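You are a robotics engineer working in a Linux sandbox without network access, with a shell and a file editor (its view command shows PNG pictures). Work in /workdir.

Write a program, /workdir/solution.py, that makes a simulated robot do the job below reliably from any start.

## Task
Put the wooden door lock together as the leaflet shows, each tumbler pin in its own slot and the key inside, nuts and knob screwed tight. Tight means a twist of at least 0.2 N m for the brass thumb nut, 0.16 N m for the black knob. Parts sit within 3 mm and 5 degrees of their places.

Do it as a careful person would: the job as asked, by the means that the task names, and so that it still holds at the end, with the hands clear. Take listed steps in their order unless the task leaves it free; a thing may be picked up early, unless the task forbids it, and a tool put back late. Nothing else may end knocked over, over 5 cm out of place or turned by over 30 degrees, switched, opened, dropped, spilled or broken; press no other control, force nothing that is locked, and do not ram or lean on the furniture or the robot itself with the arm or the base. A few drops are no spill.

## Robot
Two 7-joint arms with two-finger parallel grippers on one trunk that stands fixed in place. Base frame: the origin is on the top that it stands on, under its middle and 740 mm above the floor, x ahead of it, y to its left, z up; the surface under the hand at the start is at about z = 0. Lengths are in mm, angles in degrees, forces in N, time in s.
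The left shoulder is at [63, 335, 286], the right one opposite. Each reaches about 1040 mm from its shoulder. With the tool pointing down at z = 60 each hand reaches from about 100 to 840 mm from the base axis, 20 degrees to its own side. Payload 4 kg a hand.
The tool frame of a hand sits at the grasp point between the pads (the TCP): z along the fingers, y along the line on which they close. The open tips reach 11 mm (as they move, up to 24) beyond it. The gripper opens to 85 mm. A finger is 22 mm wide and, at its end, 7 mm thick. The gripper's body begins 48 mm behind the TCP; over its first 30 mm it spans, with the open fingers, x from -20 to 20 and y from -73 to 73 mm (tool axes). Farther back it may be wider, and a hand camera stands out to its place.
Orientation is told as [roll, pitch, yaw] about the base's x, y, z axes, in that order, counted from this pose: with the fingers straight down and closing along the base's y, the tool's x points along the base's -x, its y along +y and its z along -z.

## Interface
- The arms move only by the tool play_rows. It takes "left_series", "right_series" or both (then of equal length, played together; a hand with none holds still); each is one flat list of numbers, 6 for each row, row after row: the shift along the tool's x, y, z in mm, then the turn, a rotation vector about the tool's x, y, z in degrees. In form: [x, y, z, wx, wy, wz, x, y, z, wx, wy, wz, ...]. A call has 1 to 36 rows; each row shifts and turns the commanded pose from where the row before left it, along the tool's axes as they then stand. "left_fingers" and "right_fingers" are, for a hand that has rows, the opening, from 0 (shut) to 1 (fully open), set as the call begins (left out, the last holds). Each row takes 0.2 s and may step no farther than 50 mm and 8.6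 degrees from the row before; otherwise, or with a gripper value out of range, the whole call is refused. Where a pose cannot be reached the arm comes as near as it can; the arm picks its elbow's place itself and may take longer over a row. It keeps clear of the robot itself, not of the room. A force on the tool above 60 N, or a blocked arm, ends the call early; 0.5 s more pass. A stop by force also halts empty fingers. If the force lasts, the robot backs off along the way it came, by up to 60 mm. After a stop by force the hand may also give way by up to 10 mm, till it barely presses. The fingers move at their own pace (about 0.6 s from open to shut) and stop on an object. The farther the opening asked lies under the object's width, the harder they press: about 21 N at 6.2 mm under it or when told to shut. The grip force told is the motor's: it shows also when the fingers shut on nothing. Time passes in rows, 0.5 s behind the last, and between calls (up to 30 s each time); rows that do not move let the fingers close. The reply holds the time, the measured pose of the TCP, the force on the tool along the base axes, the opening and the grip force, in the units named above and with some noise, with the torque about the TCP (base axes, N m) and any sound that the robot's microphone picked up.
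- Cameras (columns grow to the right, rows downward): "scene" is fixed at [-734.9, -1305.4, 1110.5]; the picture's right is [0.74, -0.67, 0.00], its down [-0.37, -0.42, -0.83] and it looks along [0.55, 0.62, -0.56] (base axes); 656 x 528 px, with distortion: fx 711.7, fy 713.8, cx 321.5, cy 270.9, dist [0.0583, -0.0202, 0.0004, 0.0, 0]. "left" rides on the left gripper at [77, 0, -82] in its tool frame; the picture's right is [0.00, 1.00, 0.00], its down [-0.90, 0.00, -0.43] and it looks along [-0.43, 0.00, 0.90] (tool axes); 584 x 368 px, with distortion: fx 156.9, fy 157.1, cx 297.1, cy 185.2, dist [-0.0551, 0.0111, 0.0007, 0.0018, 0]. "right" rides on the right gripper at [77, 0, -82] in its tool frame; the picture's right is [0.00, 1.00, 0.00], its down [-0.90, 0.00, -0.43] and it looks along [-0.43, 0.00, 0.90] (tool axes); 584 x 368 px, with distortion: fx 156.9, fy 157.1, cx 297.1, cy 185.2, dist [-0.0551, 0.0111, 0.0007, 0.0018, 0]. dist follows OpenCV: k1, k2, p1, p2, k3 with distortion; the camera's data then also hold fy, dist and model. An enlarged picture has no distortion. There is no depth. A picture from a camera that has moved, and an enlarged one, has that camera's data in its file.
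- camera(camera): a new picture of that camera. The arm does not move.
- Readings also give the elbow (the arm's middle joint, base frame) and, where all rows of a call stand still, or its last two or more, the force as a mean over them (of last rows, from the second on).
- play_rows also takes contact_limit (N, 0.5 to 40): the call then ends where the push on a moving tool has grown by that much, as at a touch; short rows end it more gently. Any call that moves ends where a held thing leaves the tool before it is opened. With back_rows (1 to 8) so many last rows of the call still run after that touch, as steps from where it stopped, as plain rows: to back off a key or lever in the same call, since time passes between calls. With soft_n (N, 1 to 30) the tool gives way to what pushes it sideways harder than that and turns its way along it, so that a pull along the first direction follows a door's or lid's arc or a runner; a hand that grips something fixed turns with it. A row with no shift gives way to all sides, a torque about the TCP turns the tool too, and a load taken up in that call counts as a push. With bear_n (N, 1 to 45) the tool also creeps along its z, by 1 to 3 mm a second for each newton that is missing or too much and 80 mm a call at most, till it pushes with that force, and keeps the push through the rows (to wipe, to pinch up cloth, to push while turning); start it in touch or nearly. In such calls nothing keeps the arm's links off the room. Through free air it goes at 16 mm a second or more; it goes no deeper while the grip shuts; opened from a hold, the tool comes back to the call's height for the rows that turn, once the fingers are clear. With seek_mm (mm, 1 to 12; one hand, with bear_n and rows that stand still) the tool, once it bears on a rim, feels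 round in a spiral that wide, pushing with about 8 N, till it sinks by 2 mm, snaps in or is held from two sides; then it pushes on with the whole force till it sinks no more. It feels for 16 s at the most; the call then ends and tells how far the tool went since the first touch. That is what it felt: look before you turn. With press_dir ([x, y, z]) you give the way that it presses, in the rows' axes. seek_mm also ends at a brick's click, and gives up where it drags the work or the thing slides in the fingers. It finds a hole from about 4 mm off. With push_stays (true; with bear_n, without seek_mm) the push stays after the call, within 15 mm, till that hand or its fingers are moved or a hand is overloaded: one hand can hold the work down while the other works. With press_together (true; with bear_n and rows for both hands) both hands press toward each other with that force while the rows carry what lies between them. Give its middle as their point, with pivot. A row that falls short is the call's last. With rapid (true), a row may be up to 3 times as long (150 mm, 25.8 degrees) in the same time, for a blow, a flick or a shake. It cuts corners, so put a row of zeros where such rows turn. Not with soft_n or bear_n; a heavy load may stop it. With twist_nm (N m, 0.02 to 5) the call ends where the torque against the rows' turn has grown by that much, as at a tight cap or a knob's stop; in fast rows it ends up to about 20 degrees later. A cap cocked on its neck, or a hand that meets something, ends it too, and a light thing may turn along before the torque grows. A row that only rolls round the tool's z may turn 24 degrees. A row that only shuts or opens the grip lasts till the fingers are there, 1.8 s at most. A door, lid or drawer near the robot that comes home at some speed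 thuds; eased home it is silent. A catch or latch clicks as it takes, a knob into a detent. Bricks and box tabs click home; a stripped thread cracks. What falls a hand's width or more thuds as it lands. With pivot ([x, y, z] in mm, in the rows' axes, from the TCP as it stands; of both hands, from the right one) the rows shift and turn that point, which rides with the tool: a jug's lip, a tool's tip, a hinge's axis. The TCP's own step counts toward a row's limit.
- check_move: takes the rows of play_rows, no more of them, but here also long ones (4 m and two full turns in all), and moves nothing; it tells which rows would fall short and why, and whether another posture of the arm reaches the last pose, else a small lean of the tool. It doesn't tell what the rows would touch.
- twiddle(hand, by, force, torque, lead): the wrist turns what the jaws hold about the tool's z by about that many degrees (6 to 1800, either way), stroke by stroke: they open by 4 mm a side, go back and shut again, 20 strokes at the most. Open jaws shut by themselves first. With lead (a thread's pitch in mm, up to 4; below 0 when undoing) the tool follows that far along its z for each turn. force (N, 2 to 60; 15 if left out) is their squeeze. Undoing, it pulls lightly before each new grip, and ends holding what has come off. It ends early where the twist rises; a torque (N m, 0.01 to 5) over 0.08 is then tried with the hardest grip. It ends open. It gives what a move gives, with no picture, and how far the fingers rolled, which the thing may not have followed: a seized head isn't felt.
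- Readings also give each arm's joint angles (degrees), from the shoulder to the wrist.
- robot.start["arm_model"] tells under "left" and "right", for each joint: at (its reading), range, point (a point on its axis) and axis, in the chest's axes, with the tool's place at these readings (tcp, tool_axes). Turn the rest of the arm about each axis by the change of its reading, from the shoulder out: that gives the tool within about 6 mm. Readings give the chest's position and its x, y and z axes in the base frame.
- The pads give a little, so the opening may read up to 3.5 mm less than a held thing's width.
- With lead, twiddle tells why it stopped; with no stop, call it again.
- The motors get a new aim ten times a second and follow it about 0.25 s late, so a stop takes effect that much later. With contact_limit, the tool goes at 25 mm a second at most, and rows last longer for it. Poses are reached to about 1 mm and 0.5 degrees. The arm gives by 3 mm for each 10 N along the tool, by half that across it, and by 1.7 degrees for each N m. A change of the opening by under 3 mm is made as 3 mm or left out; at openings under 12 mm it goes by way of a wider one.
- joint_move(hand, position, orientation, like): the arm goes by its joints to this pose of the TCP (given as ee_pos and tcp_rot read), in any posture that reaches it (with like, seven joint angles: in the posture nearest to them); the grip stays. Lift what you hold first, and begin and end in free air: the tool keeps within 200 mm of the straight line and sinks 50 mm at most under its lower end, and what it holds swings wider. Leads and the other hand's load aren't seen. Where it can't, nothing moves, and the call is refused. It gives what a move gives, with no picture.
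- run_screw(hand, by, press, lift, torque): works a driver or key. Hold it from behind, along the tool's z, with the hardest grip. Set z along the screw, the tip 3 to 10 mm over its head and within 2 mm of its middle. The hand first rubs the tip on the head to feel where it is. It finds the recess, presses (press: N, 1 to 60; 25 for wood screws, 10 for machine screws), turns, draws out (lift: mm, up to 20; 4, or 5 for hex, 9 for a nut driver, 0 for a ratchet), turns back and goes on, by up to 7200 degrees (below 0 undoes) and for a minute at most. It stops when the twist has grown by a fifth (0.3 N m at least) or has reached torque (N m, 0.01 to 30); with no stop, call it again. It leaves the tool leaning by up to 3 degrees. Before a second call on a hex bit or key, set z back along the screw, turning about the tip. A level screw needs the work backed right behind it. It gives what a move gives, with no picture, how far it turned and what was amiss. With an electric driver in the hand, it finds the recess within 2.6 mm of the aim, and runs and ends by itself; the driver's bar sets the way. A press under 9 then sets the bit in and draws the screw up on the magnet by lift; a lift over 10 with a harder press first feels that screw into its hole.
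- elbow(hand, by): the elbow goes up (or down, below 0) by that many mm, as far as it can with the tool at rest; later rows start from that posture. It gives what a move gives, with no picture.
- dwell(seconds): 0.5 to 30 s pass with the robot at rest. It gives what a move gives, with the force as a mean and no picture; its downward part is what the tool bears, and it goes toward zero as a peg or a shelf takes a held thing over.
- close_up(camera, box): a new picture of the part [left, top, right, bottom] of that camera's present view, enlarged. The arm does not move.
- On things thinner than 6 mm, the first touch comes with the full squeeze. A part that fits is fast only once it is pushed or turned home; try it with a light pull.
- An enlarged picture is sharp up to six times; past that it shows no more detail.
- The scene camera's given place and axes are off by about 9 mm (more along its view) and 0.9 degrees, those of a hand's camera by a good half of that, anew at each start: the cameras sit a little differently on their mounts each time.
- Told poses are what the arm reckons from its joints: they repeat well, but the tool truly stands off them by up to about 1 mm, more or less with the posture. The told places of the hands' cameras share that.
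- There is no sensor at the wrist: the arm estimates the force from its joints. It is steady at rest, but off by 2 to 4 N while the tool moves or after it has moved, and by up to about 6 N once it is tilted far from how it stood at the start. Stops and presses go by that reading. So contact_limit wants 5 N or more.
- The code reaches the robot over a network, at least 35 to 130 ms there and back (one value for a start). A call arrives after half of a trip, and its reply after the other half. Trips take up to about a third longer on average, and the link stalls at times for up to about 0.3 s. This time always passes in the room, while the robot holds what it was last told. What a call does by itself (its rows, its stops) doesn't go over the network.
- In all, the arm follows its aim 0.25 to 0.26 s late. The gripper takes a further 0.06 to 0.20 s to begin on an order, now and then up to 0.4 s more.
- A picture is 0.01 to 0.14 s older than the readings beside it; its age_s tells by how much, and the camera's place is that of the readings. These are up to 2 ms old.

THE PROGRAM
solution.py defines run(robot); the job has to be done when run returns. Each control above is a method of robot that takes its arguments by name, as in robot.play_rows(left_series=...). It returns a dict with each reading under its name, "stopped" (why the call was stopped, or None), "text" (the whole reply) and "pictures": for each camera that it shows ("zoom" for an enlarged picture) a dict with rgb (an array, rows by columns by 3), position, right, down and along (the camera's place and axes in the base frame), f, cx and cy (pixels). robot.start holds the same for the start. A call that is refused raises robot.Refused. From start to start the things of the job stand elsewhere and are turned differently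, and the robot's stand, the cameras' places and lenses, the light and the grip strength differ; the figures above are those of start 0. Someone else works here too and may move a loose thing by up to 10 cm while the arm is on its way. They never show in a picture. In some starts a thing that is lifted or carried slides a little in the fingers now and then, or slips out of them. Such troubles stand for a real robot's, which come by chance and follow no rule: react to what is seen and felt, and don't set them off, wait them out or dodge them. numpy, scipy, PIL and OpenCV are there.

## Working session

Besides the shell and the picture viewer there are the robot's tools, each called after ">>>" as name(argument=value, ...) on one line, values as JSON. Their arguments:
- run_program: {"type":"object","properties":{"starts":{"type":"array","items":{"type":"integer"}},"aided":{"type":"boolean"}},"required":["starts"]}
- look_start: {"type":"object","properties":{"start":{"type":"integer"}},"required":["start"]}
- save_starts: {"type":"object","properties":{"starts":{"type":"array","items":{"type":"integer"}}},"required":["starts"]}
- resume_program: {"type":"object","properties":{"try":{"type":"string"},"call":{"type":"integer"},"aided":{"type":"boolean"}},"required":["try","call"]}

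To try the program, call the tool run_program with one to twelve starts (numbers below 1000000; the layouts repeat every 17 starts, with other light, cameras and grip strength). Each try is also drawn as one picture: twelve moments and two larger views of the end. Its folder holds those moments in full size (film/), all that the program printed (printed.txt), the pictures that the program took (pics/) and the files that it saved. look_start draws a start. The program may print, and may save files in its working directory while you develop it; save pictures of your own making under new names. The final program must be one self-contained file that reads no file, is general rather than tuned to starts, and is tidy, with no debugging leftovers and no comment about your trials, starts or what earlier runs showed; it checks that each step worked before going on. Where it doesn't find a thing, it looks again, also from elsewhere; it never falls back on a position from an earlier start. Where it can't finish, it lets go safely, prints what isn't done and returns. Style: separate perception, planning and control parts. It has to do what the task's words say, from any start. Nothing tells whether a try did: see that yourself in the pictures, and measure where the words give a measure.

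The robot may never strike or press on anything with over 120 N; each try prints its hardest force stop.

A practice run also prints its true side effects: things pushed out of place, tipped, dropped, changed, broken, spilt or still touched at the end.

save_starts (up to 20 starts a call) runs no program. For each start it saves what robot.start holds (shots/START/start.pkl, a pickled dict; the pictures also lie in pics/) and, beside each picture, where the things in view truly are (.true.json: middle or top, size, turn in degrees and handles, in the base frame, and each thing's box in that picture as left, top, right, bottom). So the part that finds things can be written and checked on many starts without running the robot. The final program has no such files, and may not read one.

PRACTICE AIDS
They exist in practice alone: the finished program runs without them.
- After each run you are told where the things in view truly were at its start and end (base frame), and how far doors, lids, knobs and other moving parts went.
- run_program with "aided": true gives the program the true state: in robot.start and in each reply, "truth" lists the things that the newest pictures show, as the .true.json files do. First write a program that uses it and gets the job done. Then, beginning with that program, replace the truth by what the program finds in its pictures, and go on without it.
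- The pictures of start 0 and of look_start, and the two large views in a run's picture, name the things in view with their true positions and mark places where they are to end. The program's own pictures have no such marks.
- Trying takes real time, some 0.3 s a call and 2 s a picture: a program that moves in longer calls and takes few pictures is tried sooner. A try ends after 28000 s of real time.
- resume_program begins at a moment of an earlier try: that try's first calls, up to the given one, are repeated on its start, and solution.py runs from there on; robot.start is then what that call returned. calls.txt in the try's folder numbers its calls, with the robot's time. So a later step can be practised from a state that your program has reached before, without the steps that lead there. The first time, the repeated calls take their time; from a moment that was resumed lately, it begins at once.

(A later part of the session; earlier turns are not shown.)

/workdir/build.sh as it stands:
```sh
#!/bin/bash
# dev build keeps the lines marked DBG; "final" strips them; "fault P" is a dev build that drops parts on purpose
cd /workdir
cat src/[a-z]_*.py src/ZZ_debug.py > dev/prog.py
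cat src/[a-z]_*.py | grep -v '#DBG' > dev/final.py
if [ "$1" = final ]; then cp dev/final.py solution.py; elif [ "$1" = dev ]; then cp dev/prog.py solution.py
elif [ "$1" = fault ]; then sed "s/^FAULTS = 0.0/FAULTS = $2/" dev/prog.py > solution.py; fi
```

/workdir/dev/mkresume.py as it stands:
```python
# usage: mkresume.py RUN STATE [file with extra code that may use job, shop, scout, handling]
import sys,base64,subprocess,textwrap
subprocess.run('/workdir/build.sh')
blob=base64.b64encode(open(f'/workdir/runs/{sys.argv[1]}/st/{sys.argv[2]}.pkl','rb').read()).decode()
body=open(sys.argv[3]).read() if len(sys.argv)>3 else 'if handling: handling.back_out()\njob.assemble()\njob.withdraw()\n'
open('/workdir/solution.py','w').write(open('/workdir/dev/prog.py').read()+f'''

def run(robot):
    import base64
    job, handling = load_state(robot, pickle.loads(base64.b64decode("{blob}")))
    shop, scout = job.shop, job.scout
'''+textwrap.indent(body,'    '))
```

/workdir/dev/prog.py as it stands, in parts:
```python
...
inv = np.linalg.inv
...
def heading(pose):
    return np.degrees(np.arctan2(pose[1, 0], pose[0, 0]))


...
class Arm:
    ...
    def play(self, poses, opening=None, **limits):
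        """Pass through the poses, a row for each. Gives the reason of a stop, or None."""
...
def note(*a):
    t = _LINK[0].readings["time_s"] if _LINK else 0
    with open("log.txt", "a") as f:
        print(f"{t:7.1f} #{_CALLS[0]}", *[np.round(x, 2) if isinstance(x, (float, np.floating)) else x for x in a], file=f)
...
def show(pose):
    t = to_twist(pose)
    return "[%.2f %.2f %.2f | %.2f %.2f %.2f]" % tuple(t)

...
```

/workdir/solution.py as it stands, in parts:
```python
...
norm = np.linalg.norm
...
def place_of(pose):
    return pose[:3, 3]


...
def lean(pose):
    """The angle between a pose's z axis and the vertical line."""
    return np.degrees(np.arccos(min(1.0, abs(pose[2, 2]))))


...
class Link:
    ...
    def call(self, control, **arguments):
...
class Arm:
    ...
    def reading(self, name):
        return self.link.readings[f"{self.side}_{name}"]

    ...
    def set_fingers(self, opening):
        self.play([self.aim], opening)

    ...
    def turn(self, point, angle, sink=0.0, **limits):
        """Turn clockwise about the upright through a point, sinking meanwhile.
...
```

View /workdir/pics/a.png

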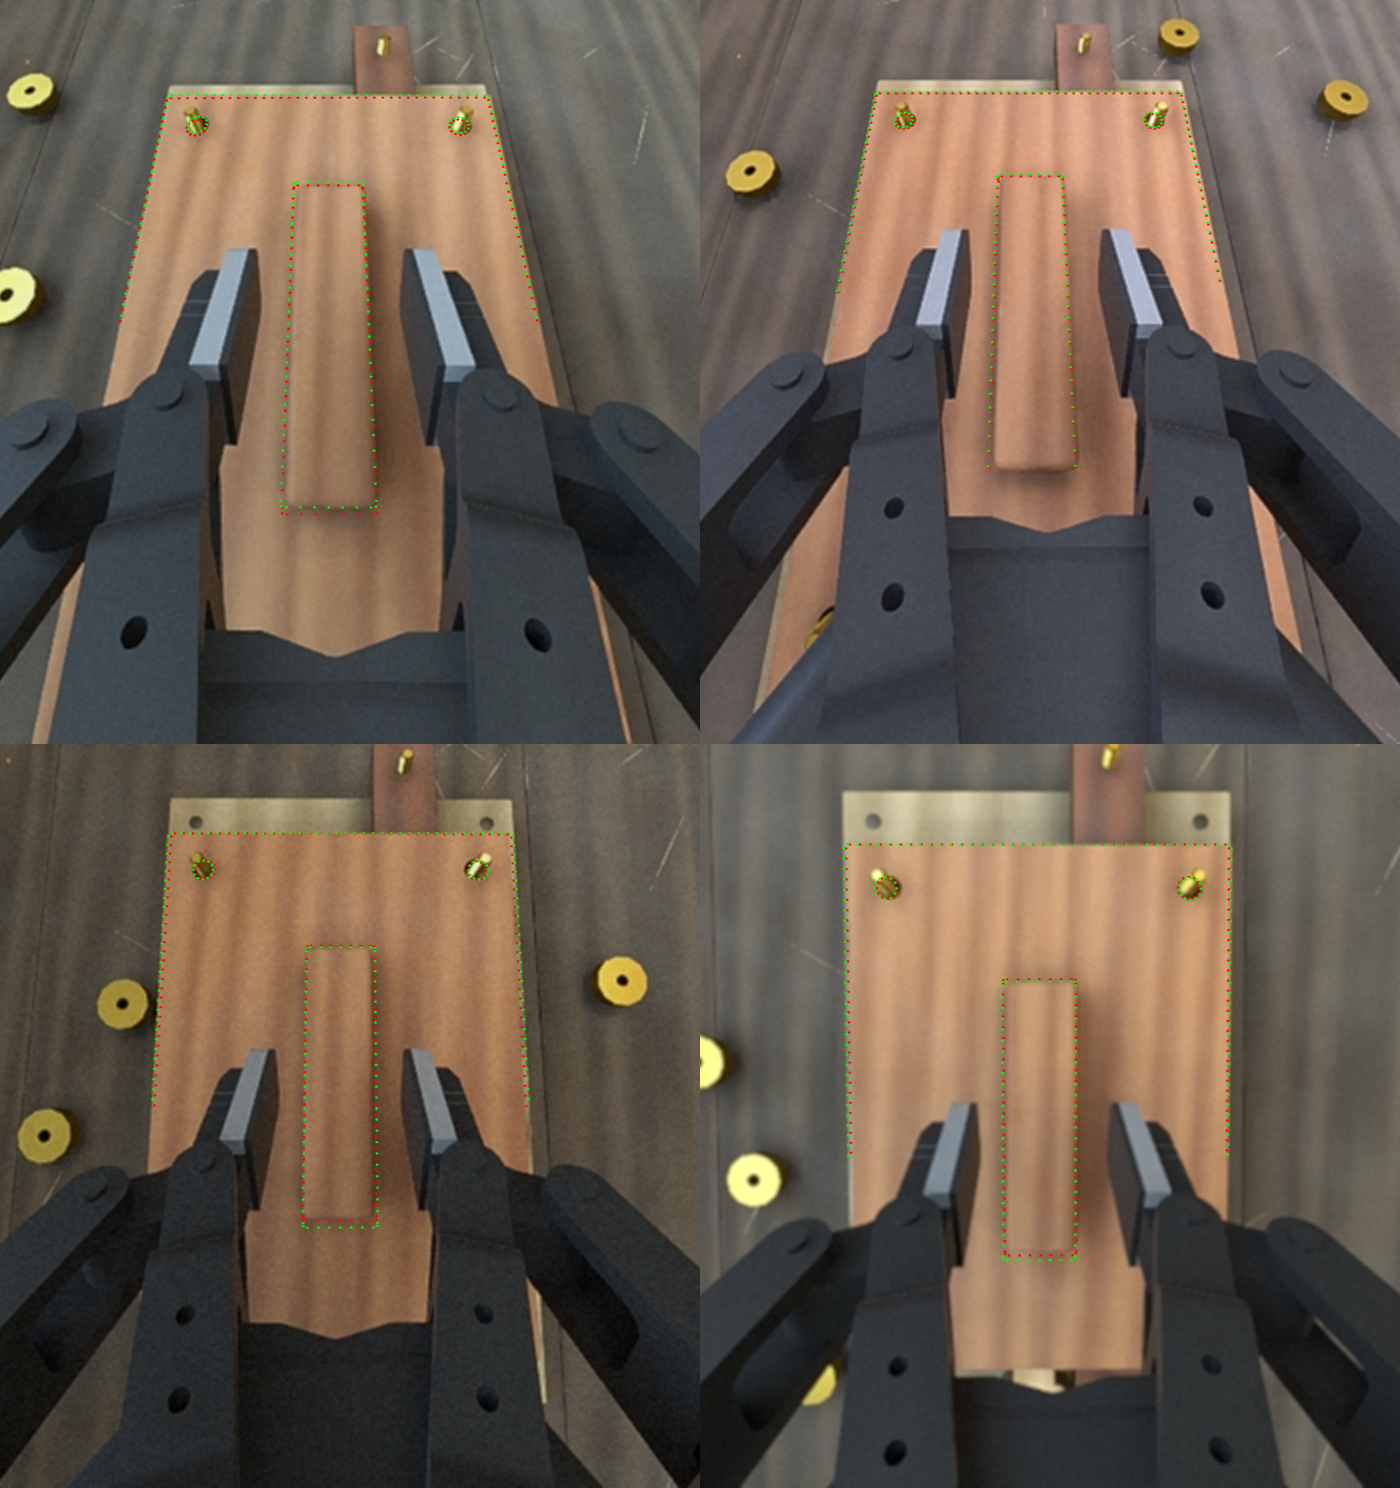

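```bash
cd /workdir; cat dev/x_torque.py; grep -h "stroke\|play" runs/021_start35/log.txt | tail -32 | cut -c1-220
```

```text
import numpy as np
SIDE='right'; AT=(404,-152)
def run(robot):
    def say(*a): print(*a,file=open('log.txt','a'))
    def go(rows,f=None,**kw):
        kw[SIDE+'_series']=sum(([0,0,0,0,0,a] for a in rows),[])
        if f is not None: kw[SIDE+'_fingers']=f
        r=robot.play_rows(**kw)
        for l in r['text'].split('\n'):
            if 'heard' in l: say(l)
        return r
    def yaw(name,r=None):
        t=[t for t in robot.camera(camera=SIDE)['truth'] if 'nut' in t['name'] and np.hypot(t['centre'][0]-AT[0],t['centre'][1]-AT[1])<5]
        say(name,[(x['yaw'],x['centre'][2]) for x in t], r and (r['stopped'] or '')[30:90], r and r[SIDE+'_tcp_rot'][2], r and r[SIDE+'_grip_width'])
    def opn(): go([0],36/85)
    def shut(): go([0],0)
    opn(); yaw('as left')
    for k in range(2):
        shut(); r=go([20]*3); opn(); yaw('blind fast',r); go([-20]*3)
    for k in range(2):
        shut(); r=go([-20]*3); opn(); yaw('undone',r); go([20]*3)
        for tq in (None,0.1,0.15,0.2,0.25,0.3,0.4):
            r=robot.twiddle(hand=SIDE,by=90,**({'torque':tq} if tq else {})); yaw(f'twiddle {tq}',r); say('   ',[l[:330] for l in r['text'].split('\n') if not l.startswith(('left','right','time','chest'))])
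 1245.1 #709   play right None [-2.4, 1.5, -0.8] [0.02, -0.09, -0.17] 28.0
 1245.1 #709 stroke 132 0 5.29 0
 1255.7 #714   play right None [0.9, 3.2, -0.2] [-0.27, 0.04, -0.09] 28.0
 1255.7 #714 stroke 132 0 4.92 0
 1267.2 #720   play right None [-1.3, 3.4, -1.1] [-0.21, -0.1, -0.06] 27.5
 1267.2 #720 stroke 132 0 4.55 0
 1279.2 #726   play right None [-3.1, 2.9, -1.9] [-0.22, -0.3, -0.14] 27.5
 1279.2 #726 stroke 132 0 4.19 0
 1289.9 #731   play right None [-1.3, 3.1, -0.6] [-0.15, -0.18, -0.07] 27.5
 1289.9 #731 stroke 132 0 3.82 0
 1301.4 #737   play right None [-1.2, 2.5, -1.7] [-0.26, -0.04, -0.02] 27.5
 1301.4 #737 stroke 132 0 3.45 0
 1312.9 #742   play right stopped in row 15 (right hand): the torque grew by the amount asked; the commanded pose is now the measured one [-2.3, 0.4, -1.9] [0.08, -0.44, 0.23] 28.0
 1312.9 #742 stroke 112 0 3.14 1
 1325.6 #747   play right None [0.9, -0.3, 1.5] [-0.07, 0.06, -0.15] 28.0
 1325.6 #747 stroke 132 0 2.77 0
 1337.5 #753   play right None [-3.1, 2.6, -0.1] [-0.17, -0.29, 0.03] 28.0
 1337.5 #753 stroke 132 0 2.41 0
 1349.6 #758   play right stopped in row 14 (right hand): the torque grew by the amount asked; the commanded pose is now the measured one [-1.6, 2.7, -1.1] [-0.38, -0.11, -0.02] 28.0
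 1349.6 #758 stroke 106 0 2.11 1
 1358.1 #763   play right stopped in row 7 (right hand): the torque grew by the amount asked; the commanded pose is now the measured one [-1.6, -0.7, 0.0] [0.15, -0.11, 0.01] 27.5
 1358.1 #763 stroke 47 0 1.98 2
 1367.7 #768   play right None [-2.0, 2.9, 0.1] [-0.3, -0.4, -0.03] 27.5
 1367.7 #768 stroke 132 0 1.61 0
 1375.8 #773   play right stopped in row 5 (right hand): the torque grew by the amount asked; the commanded pose is now the measured one [-2.0, 2.1, 0.4] [-0.13, -0.17, -0.26] 27.5
 1375.8 #773 stroke 28 0 1.54 1
 1381.0 #778   play right stopped in row 2 (right hand): the torque grew by the amount asked; the commanded pose is now the measured one [-2.5, 2.4, -0.6] [-0.13, -0.33, -0.44] 27.5
 1381.0 #778 stroke 3 0 1.48 2
 1385.7 #783   play right stopped in row 2 (right hand): the torque grew by the amount asked; the commanded pose is now the measured one [-0.8, 1.5, 0.0] [-0.03, -0.14, -0.39] 27.5
 1385.7 #783 stroke 4 0 1.43 3
 1390.7 #788   play right stopped in row 3 (right hand): the torque grew by the amount asked; the commanded pose is now the measured one [-1.4, 1.7, -0.1] [-0.05, -0.3, -0.33] 27.5
 1390.7 #788 stroke 13 0 1.43 9
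```

```bash
cd /workdir; tail -130 runs/029_start73/calls.txt | awk '{printf "%s:%s(%.1f) ", $1, $4, $2-p; p=$2}'; echo; grep -ho "black knob middle \[[^]]*\]" -r runs/*/printed.txt | head
```

```text
666:play_rows(1309.0) 667:play_rows(1.0) 668:play_rows(1.1) 669:play_rows(1.0) 670:play_rows(1.5) 671:play_rows(1.0) 672:close_up(0.1) 673:joint_move(6.6) 674:joint_move(3.3) 675:joint_move(3.4) 676:play_rows(1.2) 677:close_up(0.1) 678:play_rows(1.1) 679:play_rows(2.5) 680:close_up(0.1) 681:play_rows(1.8) 682:play_rows(1.7) 683:close_up(0.1) 684:joint_move(3.5) 685:joint_move(1.9) 686:joint_move(2.1) 687:close_up(0.2) 688:close_up(0.1) 689:play_rows(1.3) 690:close_up(0.2) 691:close_up(0.2) 692:play_rows(1.2) 693:play_rows(1.8) 694:play_rows(1.6) 695:close_up(0.1) 696:play_rows(2.9) 697:play_rows(1.1) 698:play_rows(1.0) 699:play_rows(1.0) 700:play_rows(4.1) 701:play_rows(1.2) 702:play_rows(4.7) 703:play_rows(1.0) 704:play_rows(1.0) 705:play_rows(1.1) 706:play_rows(3.8) 707:play_rows(1.3) 708:play_rows(3.8) 709:play_rows(1.1) 710:play_rows(1.0) 711:play_rows(1.2) 712:play_rows(4.0) 713:play_rows(1.2) 714:play_rows(3.0) 715:play_rows(1.2) 716:play_rows(1.2) 717:play_rows(2.2) 718:play_rows(1.1) 719:play_rows(5.0) 720:play_rows(1.1) 721:play_rows(1.0) 722:play_rows(3.8) 723:play_rows(1.3) 724:play_rows(3.8) 725:play_rows(1.0) 726:play_rows(1.1) 727:play_rows(1.0) 728:play_rows(3.9) 729:play_rows(1.3) 730:play_rows(4.3) 731:play_rows(1.0) 732:play_rows(1.1) 733:play_rows(1.0) 734:play_rows(4.1) 735:play_rows(1.1) 736:play_rows(3.8) 737:play_rows(1.0) 738:play_rows(1.1) 739:play_rows(3.9) 740:play_rows(1.2) 741:play_rows(4.6) 742:play_rows(1.1) 743:play_rows(1.0) 744:play_rows(1.1) 745:play_rows(3.8) 746:play_rows(1.1) 747:play_rows(5.1) 748:play_rows(1.0) 749:play_rows(1.0) 750:play_rows(4.2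) 751:play_rows(1.2) 752:play_rows(3.0) 753:play_rows(1.3) 754:play_rows(1.0) 755:play_rows(2.3) 756:play_rows(1.1) 757:play_rows(4.2) 758:play_rows(1.0) 759:play_rows(1.1) 760:play_rows(1.1) 761:play_rows(3.8) 762:play_rows(1.2) 763:play_rows(3.5) 764:play_rows(1.0) 765:play_rows(1.0) 766:play_rows(2.5) 767:play_rows(1.1) 768:play_rows(4.6) 769:play_rows(1.2) 770:play_rows(1.2) 771:play_rows(1.0) 772:play_rows(3.9) 773:play_rows(1.0) 774:play_rows(2.4) 775:play_rows(1.5) 776:play_rows(1.0) 777:play_rows(2.1) 778:play_rows(1.2) 779:play_rows(2.0) 780:play_rows(1.1) 781:play_rows(1.0) 782:play_rows(1.6) 783:play_rows(1.2) 784:play_rows(2.7) 785:play_rows(1.2) 786:play_rows(1.0) 787:play_rows(1.7) 788:play_rows(1.2) 789:play_rows(3.8) 790:play_rows(1.1) 791:play_rows(1.2) 792:play_rows(1.5) 793:play_rows(1.2) 794:close_up(0.1) 795:joint_move(3.9) 
```

View /workdir/runs/029_start73/film.png

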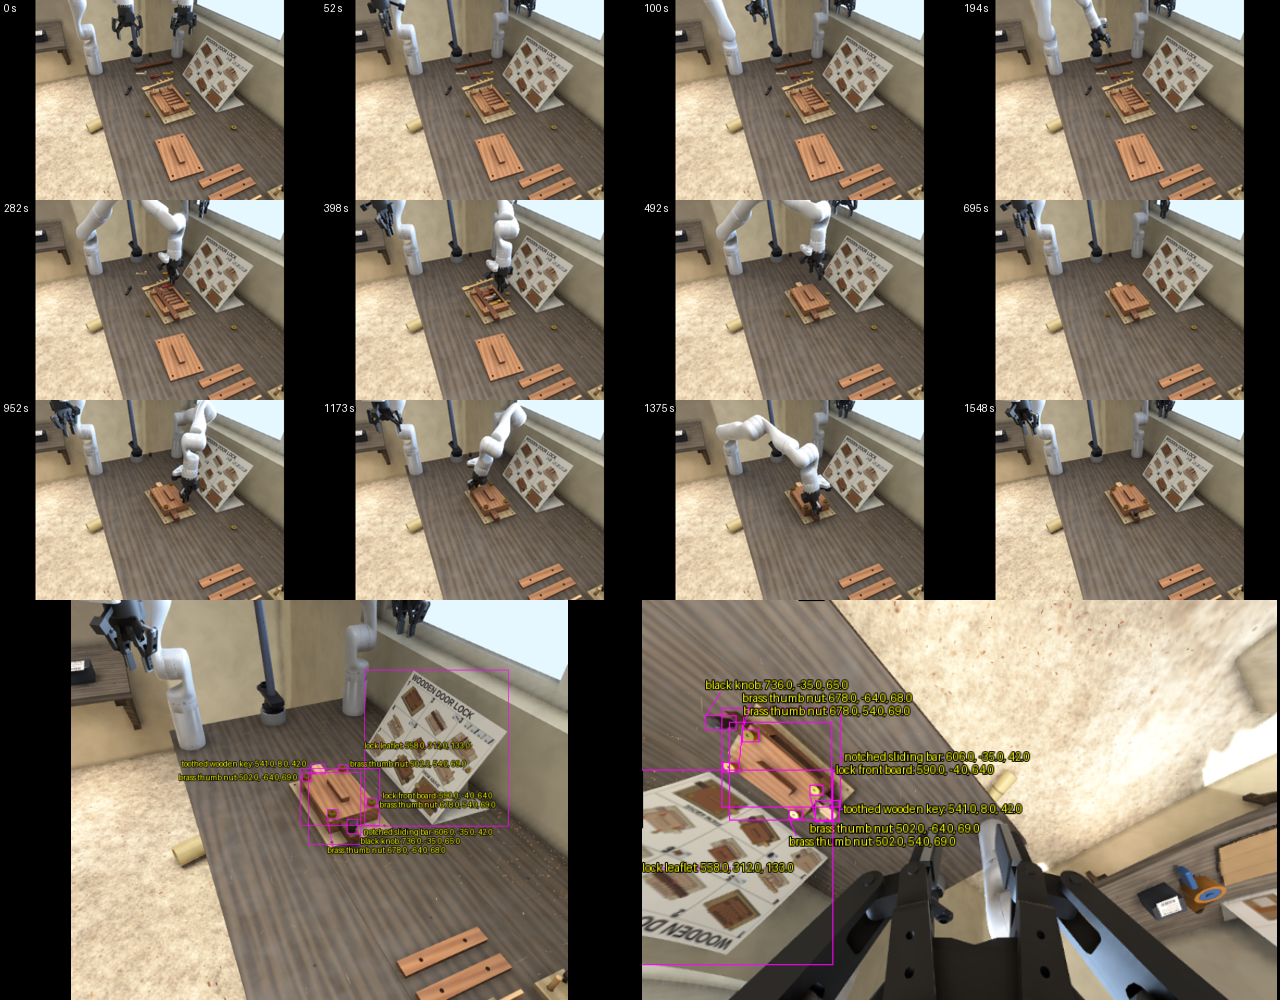

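```bash
cd /workdir; cat > dev/body_knob.py <<'E'
shop.link.readings.update({k: v for k, v in robot.start.items() if k != "pictures"})
def knob():
    r = shop.link.call("camera", camera="scene")
    return [t for t in r["truth"] if "knob" in t["name"]][0]
k = knob(); note("knob", k)
point = np.array(k["centre"], float)
arm = min(shop.arms.values(), key=lambda a: norm(place_of(a.tool) - point)); arm.aim = arm.tool
note(arm.side, show(arm.tool), lean(arm.tool), arm.opening, arm.joints)
home = arm.aim
for i in range(7):
    arm.set_fingers(0)
    trace = []
    for j in range(5):
        arm.turn(point, 16.9)
        trace.append(arm.reading("ft_torque")[2])
    arm.set_fingers(38)
    k = knob(); note("after 84.5 deg: yaw", k["yaw"], k["centre"], "torque z", trace, arm.reading("ft_torque"))
    arm.turn(point, -84.5)
E
python dev/mkresume.py 021_start35 $(ls runs/021_start35/st | tail -1 | sed 's/.pkl//') dev/body_knob.py; tail -22 solution.py | cut -c1-150 | grep -v base64
```

```text
def run(robot):
    shop, scout = job.shop, job.scout
    shop.link.readings.update({k: v for k, v in robot.start.items() if k != "pictures"})
    def knob():
        r = shop.link.call("camera", camera="scene")
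        return [t for t in r["truth"] if "knob" in t["name"]][0]
    k = knob(); note("knob", k)
    point = np.array(k["centre"], float)
    arm = min(shop.arms.values(), key=lambda a: norm(place_of(a.tool) - point)); arm.aim = arm.tool
    note(arm.side, show(arm.tool), lean(arm.tool), arm.opening, arm.joints)
    home = arm.aim
    for i in range(7):
        arm.set_fingers(0)
        trace = []
        for j in range(5):
            arm.turn(point, 16.9)
            trace.append(arm.reading("ft_torque")[2])
        arm.set_fingers(38)
        k = knob(); note("after 84.5 deg: yaw", k["yaw"], k["centre"], "torque z", trace, arm.reading("ft_torque"))
        arm.turn(point, -84.5)
```

>>> resume_program(try="029_start73", call=788, aided=true)

```text
start 73: the program ran to its end; ended at 1609 s after 64 calls; force stops 0; side effects: none; picture: runs/030_start73/film.png
truly, at the start (base frame, mm): notched sliding bar middle [149.0, 89.0, 18.0], turned 90.0 degrees; red tumbler pin middle [299.0, 38.0, 12.0], turned -176.0 degrees; cream tumbler pin middle [222.0, -42.0, 12.0], turned -23.0 degrees; black tumbler pin middle [384.0, -185.0, 12.0], turned 50.0 degrees; yellow tumbler pin middle [296.0, 134.0, 12.0], turned -24.0 degrees; toothed wooden key middle [379.0, 18.0, 6.0], turned 98.0 degrees; lock front board middle [926.0, -122.0, 15.0], turned -6.0 degrees; brass thumb nut middle [625.0, 109.0, 7.0], turned -5.0 degrees; brass thumb nut middle [896.0, 213.0, 7.0], turned -31.0 degrees; brass thumb nut middle [559.0, 143.0, 7.0], turned -67.0 degrees; brass thumb nut middle [638.0, -153.0, 7.0], turned 159.0 degrees; black knob middle [-12.0, 122.0, 16.0], turned 67.0 degrees; lock leaflet middle [558.0, 312.0, 133.0], turned -2.0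 degrees
truly, at the end (base frame, mm): notched sliding bar middle [605.0, -35.0, 42.0], turned 0.0 degrees; red tumbler pin middle [545.0, 10.0, 36.0], turned 0.0 degrees; cream tumbler pin middle [575.0, 10.0, 36.0], turned 0.0 degrees; black tumbler pin middle [605.0, 11.0, 36.0], turned 0.0 degrees; yellow tumbler pin middle [635.0, 10.0, 36.0], turned 0.0 degrees; toothed wooden key middle [541.0, 8.0, 42.0], turned 0.0 degrees; lock front board middle [590.0, -4.0, 64.0], turned 0.0 degrees; brass thumb nut middle [678.0, 54.0, 69.0], turned 33.0 degrees; brass thumb nut middle [502.0, -64.0, 69.0], turned -86.0 degrees; brass thumb nut middle [502.0, 54.0, 69.0], turned -92.0 degrees; brass thumb nut middle [678.0, -64.0, 68.0], turned 154.0 degrees; black knob middle [735.0, -36.0, 64.0], turned -38.0 degrees; cover bead middle [1081.0, -5.0, 6.0], turned 90.0 degrees; lock leaflet middle [558.0, 312.0, 133.0], turned -2.0 degrees; cover bead middle [1145.0, -5.0, 6.0], turned 90.0 degrees
```

```bash
cd /workdir; cat runs/030_start73/log.txt | cut -c1-330; cat runs/030_start73/printed.txt
```

```text
 1535.1 #650 knob {'name': 'black knob', 'centre': [734.0, -35.0, 65.0], 'size': [28.0, 28.0, 32.0], 'yaw': 44.0, 'tilt': 0, 'foot_top_z': [49.0, 81.0]}
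 1535.1 #650 right [734.10 -39.40 87.30 | -120.73 -121.13 -12.90] 12.1 28.1 [ 15.   72.1 -19.1  24.5   7.   80.   68.8]
 1542.4 #658 after 84.5 deg: yaw -40.0 [735.0, -35.0, 65.0] torque z [0.07, 0.14, 0.01, 0.11, 0.09] [-0.22, -0.33, 0.0]
 1552.8 #667 after 84.5 deg: yaw -125.0 [734.0, -36.0, 65.0] torque z [-0.03, 0.06, 0.16, 0.16, 0.08] [0.03, -0.05, 0.05]
 1563.3 #676 after 84.5 deg: yaw 151.0 [734.0, -35.0, 65.0] torque z [0.18, 0.08, 0.13, 0.11, 0.17] [0.24, -0.03, 0.19]
 1573.9 #685 after 84.5 deg: yaw 66.0 [735.0, -35.0, 65.0] torque z [0.13, 0.0, 0.12, 0.15, 0.3] [-0.19, -0.33, 0.26]
 1584.4 #694 after 84.5 deg: yaw -18.0 [735.0, -36.0, 64.0] torque z [0.05, 0.17, 0.07, 0.21, 0.26] [0.02, -0.03, -0.01]
 1595.2 #703 after 84.5 deg: yaw -38.0 [734.0, -36.0, 64.0] torque z [0.26, 0.46, 0.36, 0.27, 0.37] [-0.27, -0.16, -0.07]
 1605.6 #712 after 84.5 deg: yaw -38.0 [735.0, -36.0, 64.0] torque z [0.4, 0.49, 0.42, 0.37, 0.41] [-0.18, -0.04, 0.05]
```

```bash
cd /workdir; cat runs/0{18,19,20}_start34/log.txt | cut -c1-260 | head -70; cat > dev/body_knob.py <<'E'
shop.link.readings.update({k: v for k, v in robot.start.items() if k != "pictures"})
def knob():
    r = shop.link.call("camera", camera="scene")
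    return [t for t in r["truth"] if "knob" in t["name"]][0]
k = knob(); note("knob", k)
point = np.array(k["centre"], float)
arm = min(shop.arms.values(), key=lambda a: norm(place_of(a.tool) - point)); arm.aim = arm.tool
def series(how, n):
    out = []
    for _ in range(n):
        r = how(); out.append(arm.reading("ft_torque") + arm.reading("wrist_force"))
    return np.array(out)
for name, how in (("row1", lambda: arm.play([arm.aim])), ("row6", lambda: arm.play([arm.aim] * 6)), ("dwell", lambda: shop.link.call("dwell", seconds=1.0))):
    s = series(how, 12); note(name, "mean", s.mean(0), "sd", s.std(0).round(3).tolist())
note(shop.link.call("dwell", seconds=1.0)["text"])
arm.play([arm.aim] * 6); note(shop.link.readings["text"])
for i in range(11):
    arm.set_fingers(0)
    arm.turn(point, 60)
    a = np.r_[[arm.reading("ft_torque") + arm.reading("wrist_force")], series(lambda: shop.link.call("dwell", seconds=0.5), 4)]
    arm.set_fingers(38)
    b = np.r_[[arm.reading("ft_torque") + arm.reading("wrist_force")], series(lambda: shop.link.call("dwell", seconds=0.5), 4)]
    k = knob(); note("yaw", k["yaw"], "held", a[:, 2], "free", b[:, 2], "diff", a.mean(0) - b.mean(0))
    arm.turn(point, -60)
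E
python dev/mkresume.py 021_start35 $(ls runs/021_start35/st | tail -1 | sed 's/.pkl//') dev/body_knob.py
```

```text
free ccw: 2:-0.05 4:-0.07 6:-0.09 8:-0.07 10:-0.03 12:-0.05 
free cw: -2:-0.02 -4:0.05 -6:0.00 -8:0.02 -10:-0.07 -12:0.00 
undo: 2:-0.02 4:-0.27 5:-0.33 8:-0.29 10:-0.10 12:-0.30 13:-0.19 16:-0.18 18:-0.18 20:-0.03 22:0.07 24:0.01 26:0.01 28:0.08 30:-0.01 32:-0.02 34:-0.07 36:-0.10 38:-0.16 40:-0.15 
tighten: -2:-0.10 -4:-0.09 -6:-0.07 -8:-0.11 -10:-0.09 -12:-0.04 -14:0.01 -16:-0.10 -18:-0.05 -20:-0.02 -22:0.03 -24:-0.07 -25:0.05 -28:0.09 -30:-0.06 -31:0.06 -33:0.10 -35:0.15 -37:0.16 -39:0.02 -41:-0.01 -43:-0.04 -45:-0.01 -48:0.14 -49:0.19 -51:0.18 -53:0.2
undo: 2:0.28 3:-0.12 5:-0.19 7:-0.54 9:-0.40 11:-0.22 13:-0.37 15:-0.26 17:-0.21 19:-0.25 21:-0.30 23:-0.16 25:-0.11 28:-0.11 29:-0.14 32:-0.08 33:-0.07 36:-0.15 38:-0.14 40:-0.12 41:-0.10 43:-0.11 46:-0.05 47:-0.13 49:-0.07 52:-0.10 53:-0.15 55:-0.09 57:-0.11
blind fast [(-18.0, 69.0)]  -92.8 24.8
blind fast [(-18.0, 69.0)]  -92.7 24.8
undone [(-18.0, 69.0)]  26.8 25.9
twiddle None [(-18.0, 69.0)] kes slip, at about 0.55 N m -48.5 38.1
    ['fingers rolled: 18.0', 'strokes: 3', 'stopped: it turns too hard, or the strokes slip, at about 0.55 N m']
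twiddle 0.1 [(-18.0, 69.0)]  the torque asked for -48.1 37.6
    ['fingers rolled: 0.0', 'strokes: 2', 'stopped: the twist at the wrist rose to the torque asked for']
twiddle 0.15 [(-18.0, 69.0)]  the torque asked for -46.9 37.6
    ['fingers rolled: 0.0', 'strokes: 2', 'stopped: the twist at the wrist rose to the torque asked for']
twiddle 0.2 [(-18.0, 69.0)]  the torque asked for -46.4 37.6
    ['fingers rolled: 1.0', 'strokes: 2', 'stopped: the twist at the wrist rose to the torque asked for']
twiddle 0.25 [(-30.0, 69.0)]  -136.5 37.6
    ['fingers rolled: 90.0', 'strokes: 2']
twiddle 0.3 [(-30.0, 69.0)]  128.4 37.1
    ['fingers rolled: 90.0', 'strokes: 3']
twiddle 0.4 [(-30.0, 69.0)]  36.5 36.0
    ['fingers rolled: 90.0', 'strokes: 3']
undone [(-16.0, 69.0)]  96.5 24.0
twiddle None [(-17.0, 69.0)]  77.7 38.7
    ['fingers rolled: 89.0', 'strokes: 5']
twiddle 0.1 [(-17.0, 69.0)]  the torque asked for 50.6 39.2
    ['fingers rolled: 22.0', 'strokes: 2', 'stopped: the twist at the wrist rose to the torque asked for']
twiddle 0.15 [(-17.0, 69.0)]  the torque asked for 48.6 36.0
    ['fingers rolled: 1.0', 'strokes: 2', 'stopped: the twist at the wrist rose to the torque asked for']
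twiddle 0.2 [(-17.0, 69.0)]  the torque asked for 49.8 36.0
    ['fingers rolled: 0.0', 'strokes: 2', 'stopped: the twist at the wrist rose to the torque asked for']
twiddle 0.25 [(-17.0, 69.0)]  the torque asked for 47.9 36.0
    ['fingers rolled: 2.0', 'strokes: 2', 'stopped: the twist at the wrist rose to the torque asked for']
twiddle 0.3 [(-17.0, 69.0)]  the torque asked for 47.6 36.0
    ['fingers rolled: 0.0', 'strokes: 2', 'stopped: the twist at the wrist rose to the torque asked for']
twiddle 0.4 [(-19.0, 69.0)]  19.8 36.5
    ['fingers rolled: 90.0', 'strokes: 4']
as left [(-9.0, 69.0)] None None None
undone [(47.0, 69.0)]  26.8 24.0
slow 0.12 T=-0.03 [(20.0, 69.0)] : the torque grew by the amount asked; the commanded pose is -60.4 25.6
slow 0.16 T=-0.27 [(2.0, 69.0)] : the torque grew by the amount asked; the commanded pose is -65.0 24.0
slow 0.2 T=0.01 [(3.0, 69.0)]  the torque grew by the amount asked; the commanded pose is  -64.7 24.0
slow 0.24 T=-0.03 [(-1.0, 69.0)] : the torque grew by the amount asked; the commanded pose is -69.0 24.0
slow 0.28 T=-0.07 [(-1.0, 69.0)]  the torque grew by the amount asked; the commanded pose is  -69.3 24.0
slow 0.32 T=-0.1 [(-2.0, 69.0)] : the torque grew by the amount asked; the commanded pose is -70.1 24.0
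undone [(27.0, 69.0)]  5.3 24.0
fast 0.3 turned 63 [(-6.0, 69.0)]  the torque grew by the amount asked; the commanded pose is  -118.1 24.0
fast 0.35 turned 26 [(-9.0, 69.0)]  the torque grew by the amount asked; the commanded pose is  -79.4 24.3
fast 0.4 turned 80 [(-9.0, 69.0)]  -133.9 25.6
fast 0.45 turned 80 [(-10.0, 69.0)]  -134.3 25.6
fast 0.5 turned 73 [(-10.0, 69.0)]  the torque grew by the amount asked; the commanded pose is  -127.1 24.3
fast 0.6 turned 80 [(-10.0, 69.0)]  -134.0 25.3
fast 0.7 turned 79 [(-11.0, 69.0)]  -134.2 25.3
fast 0.8 turned 80 [(-11.0, 69.0)]  -135.0 25.6
```

>>> resume_program(try="029_start73", call=788, aided=true)

```text
start 73: the program ran to its end; ended at 1769 s after 182 calls; force stops 0; side effects: none; picture: runs/031_start73/film.png
truly, at the start (base frame, mm): notched sliding bar middle [149.0, 89.0, 18.0], turned 90.0 degrees; red tumbler pin middle [299.0, 38.0, 12.0], turned -176.0 degrees; cream tumbler pin middle [222.0, -42.0, 12.0], turned -23.0 degrees; black tumbler pin middle [384.0, -185.0, 12.0], turned 50.0 degrees; yellow tumbler pin middle [296.0, 134.0, 12.0], turned -24.0 degrees; toothed wooden key middle [379.0, 18.0, 6.0], turned 98.0 degrees; lock front board middle [926.0, -122.0, 15.0], turned -6.0 degrees; brass thumb nut middle [625.0, 109.0, 7.0], turned -5.0 degrees; brass thumb nut middle [896.0, 213.0, 7.0], turned -31.0 degrees; brass thumb nut middle [559.0, 143.0, 7.0], turned -67.0 degrees; brass thumb nut middle [638.0, -153.0, 7.0], turned 159.0 degrees; black knob middle [-12.0, 122.0, 16.0], turned 67.0 degrees; lock leaflet middle [558.0, 312.0, 133.0], turned -2.0 degrees
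truly, at the end (base frame, mm): notched sliding bar middle [605.0, -35.0, 42.0], turned 0.0 degrees; toothed wooden key middle [541.0, 8.0, 42.0], turned 0.0 degrees; lock front board middle [590.0, -4.0, 64.0], turned 0.0 degrees; brass thumb nut middle [678.0, 54.0, 69.0], turned 33.0 degrees; brass thumb nut middle [502.0, -64.0, 69.0], turned -86.0 degrees; brass thumb nut middle [678.0, -64.0, 68.0], turned 154.0 degrees; black knob middle [735.0, -36.0, 64.0], turned -38.0 degrees; cover bead middle [1081.0, -5.0, 6.0], turned 90.0 degrees; lock leaflet middle [558.0, 312.0, 133.0], turned -2.0 degrees; cover bead middle [1145.0, -5.0, 6.0], turned 90.0 degrees
```

```bash
cd /workdir; cat runs/031_start73/log.txt | cut -c1-260
```

```text
 1535.1 #650 knob {'name': 'black knob', 'centre': [734.0, -35.0, 65.0], 'size': [28.0, 28.0, 32.0], 'yaw': 44.0, 'tilt': 0, 'foot_top_z': [49.0, 81.0]}
 1545.4 #662 row1 mean [-0.03  0.02 -0.    0.69  0.31 -0.88] sd [0.019, 0.011, 0.012, 0.095, 0.111, 0.128]
 1567.7 #674 row6 mean [-0.03  0.01 -0.    0.8   0.34 -0.9 ] sd [0.021, 0.018, 0.014, 0.082, 0.104, 0.115]
 1587.3 #686 dwell mean [-0.04  0.   -0.01  0.92  0.45 -0.81] sd [0.017, 0.02, 0.01, 0.09, 0.126, 0.119]
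 1589.0 #687 time_s: 1589.0
left_ee_pos: [337.8, 328.6, 395.7]
left_tcp_rot: [0.1, -0.1, -80.1]
left_wrist_force: [-0.4, 0.2, 1.3]
left_mean force: [-0.45, 0.17, 1.24]
left_ft_torque: [0.12, -0.07, -0.13]
left_grip_width: 35.2
left_gripper_force: 0.1
left_joint angles: [4.8, -5.2, 4.3, 95.2, 0.3, 89.9, -100.5]
left_elbow: [23.1, 339.0, 705.1]
right_ee_pos: [734.2, -39.4, 87.3]
right_tcp_rot: [0.1, 12.1, -89.9]
right_wrist_force: [0.9, 0.6, -0.9]
right_mean force: [0.99, 0.46, -0.86]
right_ft_torque: [-0.03, -0.02, -0.01]
right_grip_width: 28.1
right_gripper_force: 30.8
right_joint angles: [15.0, 72.1, -19.1, 24.5, 7.0, 80.0, 68.8]
right_elbow: [448.0, -232.1, 417.0]
chest position: [-0.0, 0.0, 285.9]
chest axes: [[1.0, 0.0, 0.0], [0.0, 1.0, 0.0], [0.0, 0.0, 1.0]]
 1590.9 #688 time_s: 1590.9
left_ee_pos: [337.8, 328.6, 395.7]
left_tcp_rot: [0.1, -0.1, -80.1]
left_wrist_force: [-0.4, 0.2, 1.3]
left_mean force: [-0.46, 0.17, 1.26]
left_ft_torque: [0.12, -0.07, -0.13]
left_grip_width: 35.2
left_gripper_force: 0.1
left_joint angles: [4.8, -5.2, 4.3, 95.2, 0.3, 89.9, -100.5]
left_elbow: [23.1, 339.0, 705.1]
right_ee_pos: [734.2, -39.4, 87.3]
right_tcp_rot: [0.1, 12.1, -89.9]
right_wrist_force: [1.0, 0.5, -0.9]
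right_mean force: [0.96, 0.45, -0.89]
right_ft_torque: [-0.04, 0.02, -0.02]
right_grip_width: 28.1
right_gripper_force: 30.9
right_joint angles: [15.0, 72.1, -19.1, 24.5, 7.0, 80.0, 68.8]
right_elbow: [448.0, -232.1, 417.0]
right joints allow a turn about the tool's z of: [250.0, -110.0]
chest position: [-0.0, 0.0, 285.9]
chest axes: [[1.0, 0.0, 0.0], [0.0, 1.0, 0.0], [0.0, 0.0, 1.0]]
 1604.2 #700 yaw -16.0 held [0.15 0.11 0.12 0.14 0.14] free [0.14 0.12 0.14 0.13 0.13] diff [-0.05 -0.08  0.    0.1   0.14  0.04]
 1620.7 #713 yaw -76.0 held [0.19 0.23 0.21 0.2  0.19] free [0.22 0.18 0.21 0.16 0.19] diff [-0.02 -0.02  0.01  0.1   0.06  0.04]
 1636.9 #726 yaw -136.0 held [-0.05 -0.05 -0.02 -0.04 -0.02] free [-0.12 -0.1  -0.11 -0.13 -0.11] diff [-0.02  0.01  0.08 -0.74  0.98 -0.74]
 1653.1 #739 yaw 164.0 held [0.04 0.03 0.03 0.04 0.03] free [0.16 0.16 0.17 0.15 0.16] diff [ 0.01 -0.07 -0.13  0.44  1.78  1.06]
 1669.6 #752 yaw 104.0 held [-0.04 -0.03 -0.03 -0.04 -0.04] free [0.02 0.03 0.03 0.03 0.03] diff [ 0.4   0.02 -0.06  0.46  2.28  0.2 ]
 1685.7 #765 yaw 44.0 held [0.04 0.08 0.07 0.07 0.07] free [0.11 0.08 0.13 0.1  0.11] diff [ 0.29  0.12 -0.04  1.56  1.88 -0.02]
 1701.9 #778 yaw -16.0 held [0.21 0.16 0.15 0.17 0.18] free [-0.07 -0.07 -0.07 -0.07 -0.08] diff [ 0.25  0.01  0.25  0.7   0.38 -0.46]
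 1718.0 #791 yaw -38.0 held [0.44 0.42 0.45 0.44 0.43] free [ 0.01 -0.02  0.    0.02 -0.01] diff [ 0.42  0.09  0.44 -0.56 -0.92 -0.36]
 1734.2 #804 yaw -38.0 held [0.3  0.28 0.28 0.24 0.26] free [0.1  0.1  0.09 0.07 0.11] diff [-0.03 -0.16  0.18 -3.56  2.28 -1.36]
 1750.2 #817 yaw -38.0 held [0.35 0.38 0.33 0.36 0.34] free [0.19 0.19 0.17 0.2  0.19] diff [ 0.14  0.    0.16 -2.02  1.72  0.16]
 1766.1 #830 yaw -38.0 held [0.31 0.3  0.31 0.29 0.24] free [-0.02 -0.01 -0.02 -0.01  0.  ] diff [ 0.09 -0.07  0.3  -2.64  2.4   0.12]
```

```bash
cd /workdir; grep -h "gripped" runs/02[1-7]*/log.txt -H | awk '$5>23 && $5<26.5 {split($1,a,"/"); s[a[2]]+=$6; n[a[2]]++} END {for (k in s) printf "%s %.1f\n", k, s[k]/n[k]}' | sort -k2 -n | tr '\n' ';'; cat > dev/body_knob.py <<'E'
shop.link.readings.update({k: v for k, v in robot.start.items() if k != "pictures"})
def knob():
    r = shop.link.call("camera", camera="scene")
    return [t for t in r["truth"] if "knob" in t["name"]][0]
k = knob(); note("knob", k)
point = np.array(k["centre"], float)
arm = min(shop.arms.values(), key=lambda a: norm(place_of(a.tool) - point)); arm.aim = arm.tool
def steps(n, angle):
    out = []
    for _ in range(n):
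        arm.turn(point, angle)
        T = np.array(arm.reading("ft_torque")) + np.cross(place_of(arm.tool) - point, arm.reading("wrist_force")) / 1000
        out.append((T[2], heading(arm.tool @ inv(arm.aim)), arm.opening))
    return np.array(out)
for i in range(14):
    arm.set_fingers(0)
    a = steps(10, 5)
    arm.set_fingers(38)
    k = knob()
    arm.turn(point, -50)
    b = steps(10, 5)
    note("yaw", k["yaw"], "T held %.3f (%.3f) free %.3f (%.3f) | lag held %.3f (%.3f) free %.3f (%.3f)" % tuple(f(x[:, c]) for c in (0, 1) for x in (a, b) for f in (np.mean, np.std)))
    note("    ", a[:, 0], a[:, 1], a[:, 2]); note("    ", b[:, 0], b[:, 1])
    arm.turn(point, -50)
E
python dev/mkresume.py 021_start35 $(ls runs/021_start35/st | tail -1 | sed 's/.pkl//') dev/body_knob.py
```

```text
022_start0 20.6;021_start38 22.9;021_start50 24.8;027_start53 24.8;024_start58 24.9;026_start60 25.9;021_start44 26.7;021_start35 27.0;022_start20 27.8;027_start55 27.8;026_start63 29.6;021_start36 29.7;026_start65 35.9;026_start56 36.8;027_start67 36.8;022_start22 38.3;023_start52 39.8;027_start57 41.8;027_start66 41.9;021_start40 42.7;027_start61 42.9;
```

>>> resume_program(try="029_start73", call=788, aided=true)

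```text
start 73: the program ran to its end; ended at 1868 s after 351 calls; force stops 0; side effects: lock knob is still touched; picture: runs/032_start73/film.png
truly, at the start (base frame, mm): notched sliding bar middle [149.0, 89.0, 18.0], turned 90.0 degrees; red tumbler pin middle [299.0, 38.0, 12.0], turned -176.0 degrees; cream tumbler pin middle [222.0, -42.0, 12.0], turned -23.0 degrees; black tumbler pin middle [384.0, -185.0, 12.0], turned 50.0 degrees; yellow tumbler pin middle [296.0, 134.0, 12.0], turned -24.0 degrees; toothed wooden key middle [379.0, 18.0, 6.0], turned 98.0 degrees; lock front board middle [926.0, -122.0, 15.0], turned -6.0 degrees; brass thumb nut middle [625.0, 109.0, 7.0], turned -5.0 degrees; brass thumb nut middle [896.0, 213.0, 7.0], turned -31.0 degrees; brass thumb nut middle [559.0, 143.0, 7.0], turned -67.0 degrees; brass thumb nut middle [638.0, -153.0, 7.0], turned 159.0 degrees; black knob middle [-12.0, 122.0, 16.0], turned 67.0 degrees; lock leaflet middle [558.0, 312.0, 133.0], turned -2.0 degrees
truly, at the end (base frame, mm): notched sliding bar middle [603.0, -35.0, 42.0], turned 0.0 degrees; toothed wooden key middle [541.0, 8.0, 42.0], turned 0.0 degrees; lock front board middle [590.0, -4.0, 64.0], turned 0.0 degrees; brass thumb nut middle [678.0, 54.0, 69.0], turned 33.0 degrees; brass thumb nut middle [502.0, -64.0, 69.0], turned -86.0 degrees; brass thumb nut middle [502.0, 54.0, 69.0], turned -92.0 degrees; brass thumb nut middle [678.0, -64.0, 68.0], turned 154.0 degrees; black knob middle [733.0, -34.0, 64.0], turned -38.0 degrees; cover bead middle [1081.0, -5.0, 6.0], turned 90.0 degrees; lock leaflet middle [558.0, 312.0, 133.0], turned -2.0 degrees; cover bead middle [1145.0, -5.0, 6.0],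 turned 90.0 degrees
```

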